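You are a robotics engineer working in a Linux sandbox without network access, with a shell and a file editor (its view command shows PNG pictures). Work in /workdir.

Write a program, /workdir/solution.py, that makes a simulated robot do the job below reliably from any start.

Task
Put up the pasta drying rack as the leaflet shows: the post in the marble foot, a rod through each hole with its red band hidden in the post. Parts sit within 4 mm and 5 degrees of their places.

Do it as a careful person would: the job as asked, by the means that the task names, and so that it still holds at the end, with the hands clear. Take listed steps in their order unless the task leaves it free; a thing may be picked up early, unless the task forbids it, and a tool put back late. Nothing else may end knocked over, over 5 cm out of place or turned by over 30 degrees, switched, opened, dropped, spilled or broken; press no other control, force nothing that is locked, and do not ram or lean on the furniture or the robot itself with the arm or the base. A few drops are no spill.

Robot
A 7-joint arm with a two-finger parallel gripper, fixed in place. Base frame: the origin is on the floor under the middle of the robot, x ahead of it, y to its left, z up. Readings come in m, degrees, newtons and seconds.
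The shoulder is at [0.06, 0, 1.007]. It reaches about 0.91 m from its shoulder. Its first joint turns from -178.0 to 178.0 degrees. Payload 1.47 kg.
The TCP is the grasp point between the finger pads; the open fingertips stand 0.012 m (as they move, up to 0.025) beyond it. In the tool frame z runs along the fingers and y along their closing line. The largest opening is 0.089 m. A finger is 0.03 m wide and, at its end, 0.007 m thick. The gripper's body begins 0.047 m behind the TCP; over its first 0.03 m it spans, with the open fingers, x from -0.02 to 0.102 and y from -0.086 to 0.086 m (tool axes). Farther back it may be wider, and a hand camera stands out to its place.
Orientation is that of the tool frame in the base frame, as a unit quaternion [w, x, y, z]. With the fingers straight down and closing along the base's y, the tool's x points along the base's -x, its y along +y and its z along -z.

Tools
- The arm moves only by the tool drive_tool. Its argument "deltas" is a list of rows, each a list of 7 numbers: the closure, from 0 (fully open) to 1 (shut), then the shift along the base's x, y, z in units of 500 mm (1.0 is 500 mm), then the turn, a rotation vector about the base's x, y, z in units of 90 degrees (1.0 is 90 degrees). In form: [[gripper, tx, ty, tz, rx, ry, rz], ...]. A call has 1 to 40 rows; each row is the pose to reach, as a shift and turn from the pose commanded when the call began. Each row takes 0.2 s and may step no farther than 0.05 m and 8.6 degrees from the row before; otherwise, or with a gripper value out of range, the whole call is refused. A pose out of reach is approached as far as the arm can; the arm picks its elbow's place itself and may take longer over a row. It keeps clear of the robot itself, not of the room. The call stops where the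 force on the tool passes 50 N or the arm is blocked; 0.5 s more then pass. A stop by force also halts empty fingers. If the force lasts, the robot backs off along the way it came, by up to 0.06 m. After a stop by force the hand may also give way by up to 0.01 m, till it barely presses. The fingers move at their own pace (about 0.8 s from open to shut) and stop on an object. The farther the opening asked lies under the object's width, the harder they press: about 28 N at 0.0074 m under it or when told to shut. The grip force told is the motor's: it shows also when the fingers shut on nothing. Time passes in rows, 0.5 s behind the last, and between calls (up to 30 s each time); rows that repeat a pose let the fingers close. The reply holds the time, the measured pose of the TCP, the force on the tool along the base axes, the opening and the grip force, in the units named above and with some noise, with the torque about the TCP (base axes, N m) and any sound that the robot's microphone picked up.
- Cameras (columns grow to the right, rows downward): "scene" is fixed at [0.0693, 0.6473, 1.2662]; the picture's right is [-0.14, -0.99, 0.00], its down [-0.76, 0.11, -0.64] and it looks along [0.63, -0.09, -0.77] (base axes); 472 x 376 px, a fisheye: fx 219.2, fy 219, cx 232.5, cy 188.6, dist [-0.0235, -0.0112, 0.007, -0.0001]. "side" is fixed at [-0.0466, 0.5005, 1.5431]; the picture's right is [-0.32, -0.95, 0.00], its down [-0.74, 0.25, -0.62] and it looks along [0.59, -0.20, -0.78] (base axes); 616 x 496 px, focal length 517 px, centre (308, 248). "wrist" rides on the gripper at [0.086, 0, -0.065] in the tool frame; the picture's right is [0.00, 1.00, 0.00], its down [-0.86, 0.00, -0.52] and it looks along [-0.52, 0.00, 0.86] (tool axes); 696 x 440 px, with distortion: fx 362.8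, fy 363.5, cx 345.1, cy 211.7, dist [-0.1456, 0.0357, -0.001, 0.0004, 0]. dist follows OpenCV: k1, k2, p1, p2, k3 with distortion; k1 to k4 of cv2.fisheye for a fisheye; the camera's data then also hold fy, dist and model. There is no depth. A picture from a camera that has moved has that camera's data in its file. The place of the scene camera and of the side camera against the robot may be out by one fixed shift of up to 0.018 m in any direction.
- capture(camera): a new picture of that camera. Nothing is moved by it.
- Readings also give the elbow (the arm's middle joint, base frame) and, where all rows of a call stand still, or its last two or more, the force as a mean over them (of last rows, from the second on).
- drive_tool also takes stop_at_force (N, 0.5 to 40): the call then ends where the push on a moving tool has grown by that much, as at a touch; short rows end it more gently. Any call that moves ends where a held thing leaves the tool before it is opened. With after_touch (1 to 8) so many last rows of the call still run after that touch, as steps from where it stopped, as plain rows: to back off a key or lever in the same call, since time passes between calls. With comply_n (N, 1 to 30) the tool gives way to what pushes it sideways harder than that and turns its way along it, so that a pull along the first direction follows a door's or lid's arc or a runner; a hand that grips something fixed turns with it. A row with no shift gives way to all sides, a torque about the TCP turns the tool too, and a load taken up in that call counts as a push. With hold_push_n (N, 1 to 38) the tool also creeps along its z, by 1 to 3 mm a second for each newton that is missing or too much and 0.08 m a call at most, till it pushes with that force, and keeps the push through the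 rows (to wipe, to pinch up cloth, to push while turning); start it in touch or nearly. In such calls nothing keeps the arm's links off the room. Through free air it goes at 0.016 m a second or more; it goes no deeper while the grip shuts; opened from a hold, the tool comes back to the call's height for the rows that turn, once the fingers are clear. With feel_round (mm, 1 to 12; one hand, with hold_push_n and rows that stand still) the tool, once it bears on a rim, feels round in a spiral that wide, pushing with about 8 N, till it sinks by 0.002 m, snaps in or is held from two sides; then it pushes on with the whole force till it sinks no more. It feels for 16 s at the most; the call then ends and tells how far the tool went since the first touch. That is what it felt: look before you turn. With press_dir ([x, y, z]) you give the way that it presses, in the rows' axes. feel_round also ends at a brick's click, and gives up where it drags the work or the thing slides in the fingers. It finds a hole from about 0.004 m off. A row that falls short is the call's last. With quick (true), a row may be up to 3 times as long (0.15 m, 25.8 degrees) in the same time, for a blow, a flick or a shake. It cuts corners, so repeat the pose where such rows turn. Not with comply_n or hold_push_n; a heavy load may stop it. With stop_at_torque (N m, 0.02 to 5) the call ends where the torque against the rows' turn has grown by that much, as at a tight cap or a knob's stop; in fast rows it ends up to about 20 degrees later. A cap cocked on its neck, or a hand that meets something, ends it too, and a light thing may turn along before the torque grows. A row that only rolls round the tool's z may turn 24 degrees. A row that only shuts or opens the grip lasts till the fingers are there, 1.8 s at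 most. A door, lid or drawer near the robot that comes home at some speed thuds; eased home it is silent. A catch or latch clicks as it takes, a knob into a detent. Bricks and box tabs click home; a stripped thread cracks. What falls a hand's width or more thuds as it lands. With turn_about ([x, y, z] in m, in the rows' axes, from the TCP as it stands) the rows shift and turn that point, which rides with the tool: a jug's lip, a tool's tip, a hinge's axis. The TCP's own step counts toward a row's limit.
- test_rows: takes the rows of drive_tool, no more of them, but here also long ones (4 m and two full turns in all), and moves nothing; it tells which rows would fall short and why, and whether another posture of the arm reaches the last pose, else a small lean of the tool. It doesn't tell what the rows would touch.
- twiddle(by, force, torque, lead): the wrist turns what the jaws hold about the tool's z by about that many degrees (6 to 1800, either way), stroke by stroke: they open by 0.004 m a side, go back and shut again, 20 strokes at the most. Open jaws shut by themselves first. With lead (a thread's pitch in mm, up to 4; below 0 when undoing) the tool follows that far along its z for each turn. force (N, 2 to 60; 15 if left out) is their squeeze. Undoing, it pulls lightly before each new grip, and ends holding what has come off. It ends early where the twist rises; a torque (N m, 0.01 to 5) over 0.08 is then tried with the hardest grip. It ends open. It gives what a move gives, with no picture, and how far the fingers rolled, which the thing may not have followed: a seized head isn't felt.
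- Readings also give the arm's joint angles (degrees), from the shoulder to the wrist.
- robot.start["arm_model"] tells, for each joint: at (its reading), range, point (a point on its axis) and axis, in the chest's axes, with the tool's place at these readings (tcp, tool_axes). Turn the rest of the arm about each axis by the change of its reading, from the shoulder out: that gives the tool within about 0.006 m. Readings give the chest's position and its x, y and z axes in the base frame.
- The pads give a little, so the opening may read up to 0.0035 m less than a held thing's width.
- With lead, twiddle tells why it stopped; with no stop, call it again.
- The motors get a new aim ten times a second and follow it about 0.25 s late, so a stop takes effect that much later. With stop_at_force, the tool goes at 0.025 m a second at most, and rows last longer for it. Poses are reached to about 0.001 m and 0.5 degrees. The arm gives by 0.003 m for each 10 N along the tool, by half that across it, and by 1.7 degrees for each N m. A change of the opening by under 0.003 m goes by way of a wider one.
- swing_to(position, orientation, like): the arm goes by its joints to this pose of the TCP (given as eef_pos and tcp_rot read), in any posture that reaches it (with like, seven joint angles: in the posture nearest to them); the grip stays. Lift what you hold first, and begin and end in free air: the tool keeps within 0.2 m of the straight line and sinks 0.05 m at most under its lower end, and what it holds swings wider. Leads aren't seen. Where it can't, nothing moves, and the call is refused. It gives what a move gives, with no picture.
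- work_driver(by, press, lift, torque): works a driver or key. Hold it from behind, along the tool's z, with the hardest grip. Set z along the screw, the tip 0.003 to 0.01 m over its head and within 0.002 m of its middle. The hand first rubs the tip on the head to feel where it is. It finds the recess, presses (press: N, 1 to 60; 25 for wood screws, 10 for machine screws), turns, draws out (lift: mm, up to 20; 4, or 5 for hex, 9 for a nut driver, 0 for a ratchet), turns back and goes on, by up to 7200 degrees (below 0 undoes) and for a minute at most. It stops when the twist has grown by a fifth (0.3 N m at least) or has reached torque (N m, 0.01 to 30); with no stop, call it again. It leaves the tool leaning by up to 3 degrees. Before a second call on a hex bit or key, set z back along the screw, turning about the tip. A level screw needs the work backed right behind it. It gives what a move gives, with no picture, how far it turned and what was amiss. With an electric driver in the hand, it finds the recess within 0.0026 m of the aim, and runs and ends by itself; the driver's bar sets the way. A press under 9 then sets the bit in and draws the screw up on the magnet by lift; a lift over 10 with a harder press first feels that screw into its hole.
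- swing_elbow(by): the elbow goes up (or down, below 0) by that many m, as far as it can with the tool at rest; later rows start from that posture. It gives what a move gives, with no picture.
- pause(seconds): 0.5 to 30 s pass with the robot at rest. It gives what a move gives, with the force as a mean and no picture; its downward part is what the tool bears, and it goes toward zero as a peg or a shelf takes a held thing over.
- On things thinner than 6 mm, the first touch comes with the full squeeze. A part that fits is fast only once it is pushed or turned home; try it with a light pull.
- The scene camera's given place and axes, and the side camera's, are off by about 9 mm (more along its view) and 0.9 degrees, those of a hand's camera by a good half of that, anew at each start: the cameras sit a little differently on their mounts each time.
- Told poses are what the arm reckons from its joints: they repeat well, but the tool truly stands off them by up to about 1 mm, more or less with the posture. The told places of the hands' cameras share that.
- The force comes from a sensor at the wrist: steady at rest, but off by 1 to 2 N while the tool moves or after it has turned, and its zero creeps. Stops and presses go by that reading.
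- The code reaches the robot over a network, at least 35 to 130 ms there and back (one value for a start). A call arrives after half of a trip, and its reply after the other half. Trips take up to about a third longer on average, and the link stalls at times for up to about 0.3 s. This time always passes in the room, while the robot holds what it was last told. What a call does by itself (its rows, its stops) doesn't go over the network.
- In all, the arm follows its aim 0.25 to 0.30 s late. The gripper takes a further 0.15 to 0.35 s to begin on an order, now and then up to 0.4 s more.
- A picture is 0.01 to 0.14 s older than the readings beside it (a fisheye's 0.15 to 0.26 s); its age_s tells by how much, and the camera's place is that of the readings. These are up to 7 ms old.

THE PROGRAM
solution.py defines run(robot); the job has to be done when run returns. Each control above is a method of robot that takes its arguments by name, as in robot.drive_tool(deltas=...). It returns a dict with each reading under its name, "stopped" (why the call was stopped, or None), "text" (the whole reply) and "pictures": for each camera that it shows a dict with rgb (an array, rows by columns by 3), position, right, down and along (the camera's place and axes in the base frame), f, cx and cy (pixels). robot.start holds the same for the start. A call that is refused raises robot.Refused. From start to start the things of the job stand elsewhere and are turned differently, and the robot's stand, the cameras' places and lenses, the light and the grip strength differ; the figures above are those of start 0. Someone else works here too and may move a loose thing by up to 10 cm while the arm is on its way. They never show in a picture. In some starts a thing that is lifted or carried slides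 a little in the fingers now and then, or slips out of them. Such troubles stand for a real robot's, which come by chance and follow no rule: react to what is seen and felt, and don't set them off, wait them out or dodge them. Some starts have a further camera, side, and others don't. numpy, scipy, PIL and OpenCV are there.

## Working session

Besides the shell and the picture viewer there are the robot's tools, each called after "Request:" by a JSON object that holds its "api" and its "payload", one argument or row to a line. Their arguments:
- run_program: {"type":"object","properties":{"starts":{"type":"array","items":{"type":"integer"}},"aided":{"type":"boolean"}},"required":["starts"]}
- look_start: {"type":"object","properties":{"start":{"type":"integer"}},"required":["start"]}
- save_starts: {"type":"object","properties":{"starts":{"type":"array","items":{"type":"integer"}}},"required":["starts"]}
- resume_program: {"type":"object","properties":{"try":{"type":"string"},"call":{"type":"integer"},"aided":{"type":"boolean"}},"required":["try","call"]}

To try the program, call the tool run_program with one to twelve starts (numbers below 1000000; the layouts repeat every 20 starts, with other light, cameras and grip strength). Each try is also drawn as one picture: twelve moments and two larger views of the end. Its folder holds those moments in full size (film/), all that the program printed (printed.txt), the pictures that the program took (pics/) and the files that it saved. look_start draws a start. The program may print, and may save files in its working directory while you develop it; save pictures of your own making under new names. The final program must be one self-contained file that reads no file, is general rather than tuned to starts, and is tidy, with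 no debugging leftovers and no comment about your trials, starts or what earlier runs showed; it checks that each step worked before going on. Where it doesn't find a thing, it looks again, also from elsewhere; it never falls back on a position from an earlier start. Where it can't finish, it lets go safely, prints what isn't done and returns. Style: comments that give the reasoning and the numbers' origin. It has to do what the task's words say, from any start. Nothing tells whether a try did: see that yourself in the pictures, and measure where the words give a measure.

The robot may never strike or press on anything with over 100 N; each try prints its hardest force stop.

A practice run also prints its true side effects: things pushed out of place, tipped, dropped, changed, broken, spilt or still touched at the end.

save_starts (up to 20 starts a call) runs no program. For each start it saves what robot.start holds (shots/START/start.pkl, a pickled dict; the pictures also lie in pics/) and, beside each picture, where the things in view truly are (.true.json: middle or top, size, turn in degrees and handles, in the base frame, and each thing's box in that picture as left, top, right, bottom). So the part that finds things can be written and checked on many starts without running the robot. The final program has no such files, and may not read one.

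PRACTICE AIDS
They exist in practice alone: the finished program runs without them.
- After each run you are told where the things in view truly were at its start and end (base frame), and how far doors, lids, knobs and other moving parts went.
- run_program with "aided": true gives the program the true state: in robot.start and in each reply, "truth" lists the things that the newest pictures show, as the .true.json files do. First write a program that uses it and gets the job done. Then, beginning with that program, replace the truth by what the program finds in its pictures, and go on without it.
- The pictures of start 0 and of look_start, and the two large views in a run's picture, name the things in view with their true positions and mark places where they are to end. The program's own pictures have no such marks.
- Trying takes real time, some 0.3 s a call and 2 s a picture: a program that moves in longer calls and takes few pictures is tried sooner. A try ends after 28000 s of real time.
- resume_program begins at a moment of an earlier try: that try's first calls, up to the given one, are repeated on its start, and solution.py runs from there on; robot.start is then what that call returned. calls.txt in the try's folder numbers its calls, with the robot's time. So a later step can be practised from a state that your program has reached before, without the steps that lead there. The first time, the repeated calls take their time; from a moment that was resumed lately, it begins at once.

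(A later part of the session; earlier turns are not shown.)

Request:
{"api": "run_program", "payload": {
  "starts": [2,16,0]
}}

```text
start 2: the program crashed; ended at 208 s after 159 calls; force stops 0; side effects: dt rod3 is still touched; dt rod4 is still touched; picture: runs/006_start2/film.png
truly, at the start (base frame, m): rack post middle [0.462, -0.345, 0.758], turned -90.0 degrees; drying rod middle [0.48, 0.304, 0.758], turned -115.0 degrees; drying rod middle [0.461, 0.263, 0.758], turned -115.0 degrees; drying rod middle [0.441, 0.222, 0.758], turned -115.0 degrees; drying rod middle [0.422, 0.181, 0.758], turned -115.0 degrees; drying rod middle [0.401, -0.139, 0.758], turned -81.0 degrees; drying rod middle [0.408, -0.183, 0.758], turned -81.0 degrees; drying rod middle [0.415, -0.227, 0.758], turned -81.0 degrees; drying rod middle [0.422, -0.272, 0.758], turned -81.0 degrees; marble foot middle [0.515, 0.01, 0.756], turned -90.0 degrees; rod rest middle [0.412, -0.206, 0.748], turned -81.0 degrees; leaflet middle [0.77, 0.002, 0.873], turned -100.0 degrees; rod rest middle [0.451, 0.241, 0.748], turned -115.0 degrees
truly, at the end (base frame, m): rack post middle [0.516, 0.043, 0.893], turned -75.0 degrees; drying rod middle [0.48, 0.304, 0.758], turned -115.0 degrees; drying rod middle [0.461, 0.263, 0.758], turned -115.0 degrees; drying rod middle [0.442, 0.222, 0.758], turned -115.0 degrees; drying rod middle [0.496, 0.113, 0.865], turned -165.0 degrees; drying rod middle [0.472, 0.096, 0.888], turned 42.0 degrees; drying rod middle [0.408, -0.183, 0.758], turned -81.0 degrees; drying rod middle [0.415, -0.227, 0.758], turned -81.0 degrees; drying rod middle [0.422, -0.272, 0.758], turned -81.0 degrees; rod rest middle [0.451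, 0.242, 0.748], turned -115.0 degrees; marble foot middle [0.526, 0.025, 0.761], turned -75.0 degrees; leaflet middle [0.77, 0.002, 0.873], turned -100.0 degrees
<0.1 -0.3 -103.1 | 0.01 -0.03 -0.07> lag <0.1 0.4 -0.2 | 0.06 0.05 -0.03> F [-0.39 0.08 -0.12] [-0.01 0.04 -0.01]
#135 in tip [0.0311 0.1553 51.38] <0.1 0.2 -78.6 | 0.01 -0.02 -0.08> lag <0.6 -0.0 -0.3 | 0.06 0.03 -0.03> F [-0.33 0.14 0.09] [0.01 0.02 0.03]
#138 gap 0.0115
#140 held <-2.6 0.0 -0.4 | 0.01 1.96 0.00> 64 0.7031
#141 regrip tip [1.797 0.1242 50.91] <-2.6 0.2 -79.0 | 0.02 1.94 -0.08> lag <0.5 -0.4 -0.9 | 0.19 -0.18 -0.05> F [0.16 0.51 0.08] [0.03 -0.05 0.08]
#142 stopped: stopped in row 3: the force on the tool changed by as much as was asked; the commanded pos [0.4, 0.1, 0.4]
#143 in tip [1.407 -0.2478 53.59] <-2.5 -0.1 -76.4 | 0.04 1.72 0.05> lag <0.2 0.2 0.8 | -0.02 -0.27 0.07> F [1.01 -0.43 -0.07] [-0.03 0.16 -0.07]
#144 stopped: stopped in row 5: the force on the tool changed by as much as was asked; the commanded pos [-1.2, 1.9, 2.1]
#145 again tip [0.7416 -0.0163 61.21] <-2.1 0.0 -68.8 | 0.03 1.23 0.14> lag <0.7 -0.9 0.4 | 0.09 -0.06 -0.02> F [1.88 0.01 -1.71] [0.01 0.16 -0]
#146 stopped: stopped in row 3: the force on the tool changed by as much as was asked; the commanded pos [-1.1, 2.1, 2.4]
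#147 in tip [1.15 -0.9197 62.95] <-1.3 -0.8 -67.0 | 0.03 1.08 0.17> lag <0.0 0.2 0.3 | 0.09 -0.06 -0.02> F [3 0.26 -2.66] [0.01 0.06 0.03]
#148 stopped: stopped in row 4: the force on the tool changed by as much as was asked; the commanded pos [-0.5, 2.2, 2.7]
#149 again tip [0.5372 -1.367 63.96] <-1.3 -1.0 -66.0 | 0.18 0.83 0.12> lag <0.9 0.2 1.0 | 0.34 -0.09 -0.06> F [3.57 -0.09 -3.29] [-0.01 0.08 0]
#151 travel 1 0.12 [7 30 0 58 -5 109 -17] 1
#154 post <-0.2 0.2 -0.3 | -0.00 0.03 -0.11> 140 0.9429
#154    sits 0 [1.057 -0.8553 -76.21] 55 0.9636
#154    sits 1 [0.3084 -0.9091 -67.82] 66 1
#155 travel 0 0.12 [19 12 6 124 16 57 40] 1
#158 rod <0.1 -0.5 -1.2 | -0.05 -0.01 -0.00> 51 1
real 405 cpu 8 pics 27
Traceback (most recent call last):
  File "solution.py", line 1150, in run
    try: _run(_ROB[0])
         ~~~~^^^^^^^^^
  File "solution.py", line 1109, in run
    job.lift_rod()
    ~~~~~~~~~~~~^^
  File "solution.py", line 1035, in lift_rod
    arm.move(hold.shifted(0.025 * Z))
    ~~~~~~~~^^^^^^^^^^^^^^^^^^^^^^^^^
  File "solution.py", line 722, in move
    raise Setback("a move fell short")
<run_path>.Setback: a move fell short

start 16: the program crashed; ended at 157 s after 118 calls; force stops 0; side effects: dt rod4 is still touched; picture: runs/006_start16/film.png
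truly, at the start (base frame, m): rack post middle [0.412, -0.395, 0.758], turned -90.0 degrees; drying rod middle [0.375, 0.259, 0.758], turned -68.0 degrees; drying rod middle [0.392, 0.217, 0.758], turned -68.0 degrees; drying rod middle [0.409, 0.175, 0.758], turned -68.0 degrees; drying rod middle [0.426, 0.134, 0.758], turned -68.0 degrees; drying rod middle [0.393, -0.192, 0.758], turned -92.0 degrees; drying rod middle [0.391, -0.237, 0.758], turned -92.0 degrees; drying rod middle [0.39, -0.282, 0.758], turned -92.0 degrees; drying rod middle [0.388, -0.327, 0.758], turned -92.0 degrees; rod rest middle [0.401, 0.195, 0.748], turned -68.0 degrees; marble foot middle [0.465, -0.04, 0.756], turned -90.0 degrees
truly, at the end (base frame, m): rack post middle [0.47, -0.038, 0.89], turned -90.0 degrees; drying rod middle [0.375, 0.259, 0.758], turned -68.0 degrees; drying rod middle [0.392, 0.217, 0.758], turned -68.0 degrees; drying rod middle [0.409, 0.175, 0.758], turned -68.0 degrees; drying rod middle [0.426, 0.134, 0.758], turned -68.0 degrees; drying rod middle [0.473, 0.032, 0.874], turned -2.0 degrees; drying rod middle [0.391, -0.237, 0.758], turned -92.0 degrees; drying rod middle [0.39, -0.282, 0.758], turned -92.0 degrees; drying rod middle [0.388, -0.327, 0.758], turned -92.0 degrees; rod rest middle [0.401, 0.195, 0.748], turned -68.0 degrees; marble foot middle [0.465, -0.04, 0.756], turned -90.0 degrees; leaflet middle [0.718, -0.004, 0.873], turned -90.0 degrees; rod rest middle [0.391, -0.261, 0.748], turned -92.0 degrees
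0.1 -0.1 0.1 | -0.05 0.04 0.28> F [-0.48 -0.28 0.16] [0 -0.01 -0.04]
#92 in tip [0.7173 0.3877 51.83] <0.8 -0.2 -78.2 | -0.24 -0.03 0.14> lag <-0.1 0.1 -0.8 | -0.05 0.03 0.27> F [-0.42 0.09 -0.18] [-0.01 0.05 0.01]
#95 gap 0.0115
#97 held <-1.5 -0.5 -8.2 | 0.61 2.66 -0.00> 59 0.3729
#98 regrip tip [5.288 -2.016 43.62] <-0.7 -0.8 -86.2 | 0.52 2.64 0.11> lag <0.3 -0.2 -0.1 | -0.08 0.03 0.12> F [0.22 0.2 -0.21] [0.03 0.01 0.05]
#99 stopped: stopped in row 3: the force on the tool changed by as much as was asked; the commanded pos [0.2, 1.2, 1.4]
#100 in tip [5.903 -2.322 44.81] <0.1 -1.3 -85.1 | 0.45 2.54 0.20> lag <-0.1 -0.0 0.0 | 0.00 0.00 0.00> F [1.3 -0.02 -1.14] [-0.03 0.02 -0.04]
#101 stopped: stopped in row 3: the force on the tool changed by as much as was asked; the commanded pos [0.2, 1.2, 0.6]
#102 again tip [3.712 -2.068 45] <-0.8 -1.0 -84.9 | 0.47 1.97 -0.21> lag <0.3 0.1 0.5 | 0.43 0.24 0.09> F [0.97 -0.04 -1.05] [0.01 0.11 0.01]
#103 stopped: stopped in row 4: the force on the tool changed by as much as was asked; the commanded pos [0.2, 1.4, 1.0]
#104 in tip [4.279 -2.991 51.85] <0.3 -1.5 -78.1 | 0.67 1.73 0.01> lag <0.1 -0.1 0.3 | 0.08 -0.08 -0.01> F [1.57 -0.08 -1.32] [-0.02 0.1 -0.04]
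#105 stopped: stopped in row 3: the force on the tool changed by as much as was asked; the commanded pos [-0.4, 2.8, 2.6]
#106 again tip [3.902 -2.012 52.5] <0.5 -1.0 -77.5 | 0.44 1.48 0.13> lag <0.0 -0.2 0.1 | 0.05 0.00 0.32> F [2.28 0.07 -2.72] [0.06 0.05 0.05]
#108 travel 1 0.09 [0 21 -3 74 0 103 -4] 1
#111 post <-0.2 -0.5 -0.4 | -0.08 -0.03 -0.27> 150 0.9133
#111    sits 0 [0.8172 -1.138 -69.78] 68 0.9265
#112 travel 1 0.09 [20 7 0 130 0 62 -1] 2
#116 rod <0.1 0.1 0.3 | 0.05 0.00 -0.00> 51 1
#118 stopped: stopped in row 2: the force on the tool changed by as much as was asked; the commanded pos [-0.1, 0.9, 0.1]
real 292 cpu 7 pics 22
Traceback (most recent call last):
  File "solution.py", line 1150, in run
    try: _run(_ROB[0])
         ~~~~^^^^^^^^^
  File "solution.py", line 1109, in run
    job.lift_rod()
    ~~~~~~~~~~~~^^
  File "solution.py", line 1036, in lift_rod
    arm.move(hold, limit=6)
    ~~~~~~~~^^^^^^^^^^^^^^^
  File "solution.py", line 722, in move
    raise Setback("a move fell short")
<run_path>.Setback: a move fell short

start 0: the program crashed; ended at 4 s after 3 calls; force stops 0; side effects: none; picture: runs/006_start0/film.png
truly, at the start (base frame, m): rack post middle [0.748, 0.118, 0.758], turned -45.0 degrees; drying rod middle [0.331, 0.612, 0.758], turned -58.0 degrees; drying rod middle [0.355, 0.573, 0.758], turned -58.0 degrees; drying rod middle [0.379, 0.535, 0.758], turned -58.0 degrees; drying rod middle [0.403, 0.497, 0.758], turned -58.0 degrees; drying rod middle [0.673, 0.321, 0.758], turned -44.0 degrees; drying rod middle [0.706, 0.29, 0.758], turned -44.0 degrees; drying rod middle [0.739, 0.259, 0.758], turned -44.0 degrees; drying rod middle [0.771, 0.228, 0.758], turned -44.0 degrees; rod rest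 middle [0.368, 0.553, 0.748], turned -58.0 degrees
truly, at the end (base frame, m): rack post middle [0.748, 0.118, 0.758], turned -45.0 degrees; drying rod middle [0.331, 0.612, 0.758], turned -58.0 degrees; drying rod middle [0.355, 0.573, 0.758], turned -58.0 degrees; drying rod middle [0.379, 0.535, 0.758], turned -58.0 degrees; drying rod middle [0.403, 0.497, 0.758], turned -58.0 degrees; drying rod middle [0.673, 0.321, 0.758], turned -44.0 degrees; drying rod middle [0.706, 0.29, 0.758], turned -44.0 degrees; drying rod middle [0.739, 0.259, 0.758], turned -44.0 degrees; drying rod middle [0.771, 0.228, 0.758], turned -44.0 degrees
#0 travel 0 0.14 [2 5 13 65 4 120 -152] 1
real 5 cpu 0 pics 1
Traceback (most recent call last):
  File "solution.py", line 1150, in run
    try: _run(_ROB[0])
         ~~~~^^^^^^^^^
  File "solution.py", line 1105, in run
    job.calibrate(job.survey())
                  ~~~~~~~~~~^^
  File "solution.py", line 895, in survey
    view = self.look_at(spot, 0.55, -5)
  File "solution.py", line 876, in look_at
    self.arm.travel(*([self.vantage(target, distance, bearing + h, tilt)] for h in headings))
    ~~~~~~~~~~~~~~~^^^^^^^^^^^^^^^^^^^^^^^^^^^^^^^^^^^^^^^^^^^^^^^^^^^^^^^^^^^^^^^^^^^^^^^^^^
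  File "solution.py", line 844, in travel
    raise Setback("no clear way to the next pose")
<run_path>.Setback: no clear way to the next pose
```

```bash
cd /workdir; grep -v travel runs/006_start2/printed.txt | cut -c1-190 | sed 's/stopped: stopped in/STOP/; s/the force on the tool changed by as much as was asked; the commanded po.//' | head -62; grep -v travel runs/006_start16/printed.txt | cut -c1-190 | sed -n '6,7p;13,36p'; python3 dev/fits.py 006_start16 3 0.9 70 74 78 83 97 111
```

```text
#9 survey <520.1 16.2 763.8 | -0.00 0.00 0.73> <669.8 -10.1 740.0 | 0.00 0.00 -9.99> 8 <353.0 -345.7 751.8 | 119.46 16.86 119.10>
#12 mount <-2.9 -7.0 -7.7 | -0.36 0.04 0.67> [0 -0.11 -0.09 -0.12 -0.13 0.03 0] <515.7 8.5 771.8 | -0.00 0.00 0.04> [1 1 1 1 0.99 0.98 0.95 0.91 1]
#15 mount <-1.7 -6.7 -7.6 | -0.23 0.21 0.64> [0 -0.1 -0.2 -0.15 -0.18 -0.04 0] <515.2 9.3 771.7 | -0.00 0.00 -0.27> [1 1 1 1 0.96 0.97 0.88 0.86 1]
#18 mount <-2.4 -6.0 -7.8 | -0.17 0.25 0.68> [0 -0.1 -0.16 -0.09 -0.18 -0.14 0] <515.7 9.2 771.7 | -0.00 0.00 -0.18> [1 1 1 1 0.97 0.98 0.92 0.9 1]
#21 mount <-2.3 -5.9 -8.2 | -0.17 0.25 0.73> [0 -0.09 -0.11 -0.05 -0.21 -0.2 0] <515.7 9.1 771.8 | -0.00 0.00 -0.12> [1 0.99 0.98 0.96 0.97 0.97 0.92 0.89 0.94]
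#24 mount <-2.3 -6.0 -8.0 | -0.17 0.26 0.72> [0 -0.06 -0.07 -0.09 -0.21 -0.19 0] <515.9 9.3 771.7 | -0.00 0.00 -0.07> [1 0.99 0.98 0.97 0.97 0.98 0.9 0.9 0.94]
#27 post [0.4618 -0.3465 0.7584] -0.0872 0.9497
#27 tilt -35 [0.49 0.89]
#27 tilt -25 [0.47 0.93]
#27 tilt -15 [0.47 1.08]
#27 tilt -5 [0.46 1.27]
#27 tilt 5 [0.44 1.49]
#31 gap 0.0348
#33 held <0.8 -0.5 -0.0 | -0.02 -0.12 0.20> 51 0.9804
#36 held <-0.1 -0.0 -0.0 | -0.00 0.03 0.08> 51 0.9608
#40 held <-0.3 -0.1 0.4 | 0.02 -0.18 -0.23> 50 0.96
#42 above [-3.841 -2.701 5.533] <0.7 0.3 31.9 | -6.79 -6.91 -0.19> [-0.81 -0.57 -1.78]
#43 STOP row 11: [0.0, 0.0, 0.1]
#43 False
#44 touch [-3.733 -3.036 -2.589] <0.6 0.0 23.8 | -6.99 -6.95 -0.08> [-0.12 -0.11 0.26]
#45 True
#46 corner [0.3388 -0.0048 -4.177] <-3.6 3.2 22.4 | -7.30 -7.35 -0.02> [-1.4 1.58 -2.21]
#47 True
#48 down [1.736 -0.1579 -6.268] <-4.9 3.1 20.3 | -7.43 -7.12 0.03> [-0.9 2.59 -0.33]
#49 True
#50 upright [0.2121 0.0101 -6.467] <-0.3 0.1 17.6 | -0.17 -0.28 0.02> [0.59 -0.32 -1.95]
#51 STOP row 12: [0.7, -0.1, -0.5]
#51 False
#52 home [1.617 -0.6688 -22.78] <-1.4 -0.6 1.2 | -0.13 0.49 0.08> [0.95 0.21 -0.76]
#61 stands <0.2 -0.5 0.5 | -0.03 -0.00 0.38> 0.9335 <515.5 9.9 770.9 | -0.00 0.00 -0.07> 1
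#65 rod <0.4 -0.3 -0.1 | 0.01 -0.03 -0.00> 53 1
#68 gap 0.0115
#70 held <1.0 -0.7 -0.7 | -0.28 0.02 -0.00> 45 1
#75    fit <-0.1 -0.0 0.2 | 0.02 -0.02 0.00> 45 0.9111
#75    fit <-0.5 0.1 0.4 | -0.05 0.04 0.09> 88 0.9886
#75    fit <1.8 -2.4 0.2 | -0.00 -0.00 0.00> 18 0.9
#78 before tip [0.4514 -0.2153 -23.77] <0.1 0.2 -153.8 | 0.19 0.16 0.03> lag <-0.2 -0.1 -0.1 | -0.09 -0.16 -0.17> F [-1.06 -1.09 0.4] [-0.08 0.01 -0.21]
#80    slit [0.1135 0.2286 -0.0071] 19 0.55
#82 in tip [0.673 -0.0013 -9.744] <0.3 0.4 -139.7 | 0.19 0.17 0.03> lag <-0.3 -0.3 -0.3 | -0.09 -0.16 -0.17> F [-0.3 0.07 0.02] [0.01 -0.02 0.01]
#84 in tip [0.5038 -0.1693 6.797] <0.1 0.3 -123.2 | 0.19 0.17 0.02> lag <0.2 -0.1 -0.3 | -0.09 -0.16 -0.17> F [-0.08 0.03 -0.12] [0 0.03 -0.01]
#86 in tip [0.5392 0.2979 27.03] <0.1 0.7 -103.0 | 0.19 0.18 0.02> lag <-0.0 -0.6 -0.2 | -0.09 -0.17 -0.17> F [0.05 -0.1 0.18] [-0.01 -0.04 -0.01]
#88 in tip [0.6904 0.2025 51.89] <0.3 0.6 -78.1 | 0.19 0.19 0.02> lag <0.1 -0.5 -0.4 | -0.08 -0.18 -0.17> F [-0.38 -0.02 -0.22] [0 0.02 0.01]
#91 gap 0.0115
#93 held <-2.7 -0.6 -0.9 | -0.25 1.59 0.00> 63 0.7302
#94 regrip tip [1.619 0.1586 51.05] <-2.4 0.0 -78.9 | -0.06 1.78 0.02> lag <0.4 -0.2 -0.5 | -0.08 -0.18 -0.17> F [-0.13 0.1 -0.04] [-0.01 -0.04 0]
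#95 STOP row 3:  [0.2, 1.6, 1.0]
#96 in tip [1.279 0.1769 53.19] <-1.3 0.0 -76.8 | -0.06 1.12 0.02> lag <0.1 -0.2 0.3 | 0.03 0.00 0.16> F [1.77 0.1 -2.5] [-0.05 0.09 -0.03]
#97 STOP row 3:  [-0.5, 2.6, 2.8]
#98 again tip [1.081 0.4236 53.7] <-1.5 -0.1 -76.3 | -0.24 1.12 -0.11> lag <0.4 -0.2 0.5 | 0.46 -0.24 0.25> F [2.83 0.32 -2.83] [-0.02 0.01 -0]
#99 STOP row 3:  [0.0, 2.5, 2.5]
#100 in tip [0.656 -0.1485 54.7] <-1.2 -0.2 -75.3 | -0.03 0.80 0.18> lag <0.6 -0.2 0.9 | -0.09 -0.09 -0.07> F [3.11 0.23 -3.13] [-0.02 0.1 0.01]
#101 STOP row 3:  [-0.1, 2.7, 1.9]
#102 again tip [0.2101 0.2086 54.7] <-1.6 -0.0 -75.3 | -0.11 0.79 0.19> lag <0.5 -0.5 0.5 | -0.08 -0.24 0.01> F [2.32 0.23 -2.69] [-0.04 0.09 -0.01]
#107 post <-0.3 0.8 -0.3 | 0.01 -0.00 -0.07> 140 0.9429
#107    sits 0 [-0.7205 0.7246 -75.77] 67 0.9851
#112 rod <0.3 -0.1 0.3 | 0.05 -0.02 0.00> 53 1
#115 gap 0.0115
#117 held <0.7 0.5 -0.8 | -0.19 -0.02 -0.00> 45 0.9556
#122    fit <-0.1 0.0 0.2 | -0.05 -0.02 0.00> 45 0.9333
#122    fit <-0.1 -0.2 0.1 | 0.03 -0.04 -0.26> 97 0.9588
#122    fit <-0.3 1.5 -0.0 | -0.00 0.00 0.00> 18 0.9
#125 before tip [-0.0623 0.2515 -24.43] <-0.1 0.2 -154.4 | -0.01 -0.00 -0.15> lag <0.4 -0.2 -0.1 | 0.14 0.01 -0.04> F [-0.11 0.61 -0.76] [0.04 0.09 0.08]
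#27 mount <3.4 -1.5 3.6 | 0.38 0.14 -0.09> [-0 0.02 0.13 0.01 -0.07 -0.07 -0] <465.7 -39.9 771.7 | 0.00 0.00 0.31> [0.99 0.93 0.95 0.98 1 0.93 0.94 0.98 0.87]
#30 post [0.4111 -0.3959 0.7606] 0.1288 1
#34 gap 0.0348
#36 held <-2.2 -1.7 3.3 | -0.15 0.53 -0.81> 43 0.9767
#39 held <-0.4 -0.1 -0.9 | -0.05 0.25 0.05> 43 0.9302
#43 held <-0.4 -0.1 -1.0 | 0.11 -0.34 0.63> 45 0.9556
#45 above [-5.17 -4.665 6.112] <2.0 -1.6 32.6 | -7.03 -7.31 0.05> [-1.85 0.65 -6.96]
#46 stopped: stopped in row 11: the force on the tool changed by as much as was asked; the commanded po [1.2, -0.3, -0.5]
#46 False
#47 touch [-3.386 -4.337 -3.185] <0.3 -1.2 23.3 | -7.09 -6.91 0.06> [0.61 -0.13 -0.41]
#48 True
#49 corner [0.4086 -0.2266 -4.362] <-3.6 3.1 22.2 | -7.56 -7.34 0.08> [-0.88 2.23 0.56]
#50 True
#51 down [1.594 -0.3923 -4.83] <-4.7 3.0 21.8 | -7.75 -7.11 0.03> [-0.97 2.12 4.33]
#52 True
#53 upright [0.2133 0.8629 -7.147] <-0.4 0.8 16.9 | 0.03 -0.16 -0.36> [0.65 0.27 -1.39]
#54 True
#55 home [1.094 -0.0465 -23.58] <-1.0 -0.0 0.4 | -0.09 0.23 -0.19> [-3.27 0.14 10.96]
#64 stands <-0.2 0.4 0.7 | 0.07 0.08 0.11> 0.9312 <465.8 -40.2 771.4 | 0.00 0.00 0.31> 1
#69 rod <0.2 0.5 -0.1 | 0.18 0.02 0.00> 51 1
#72 gap 0.0115
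#74 held <0.9 0.2 -1.1 | 0.03 -0.19 0.00> 44 0.9318
#79    fit <-0.2 -0.0 0.4 | -0.02 -0.02 0.00> 44 0.9773
#79    fit <-0.0 0.0 0.3 | 0.00 -0.09 0.06> 88 0.9886
#79    fit <0.9 -1.7 0.1 | -0.00 0.00 -0.00> 20 1
#82 before tip [-0.1318 -0.0878 -24.41] <-0.0 -0.6 -154.4 | -0.24 -0.04 0.14> lag <0.4 0.5 -0.1 | -0.05 0.05 0.28> F [1.12 -0.32 1.27] [0.01 -0.28 -0.05]
```

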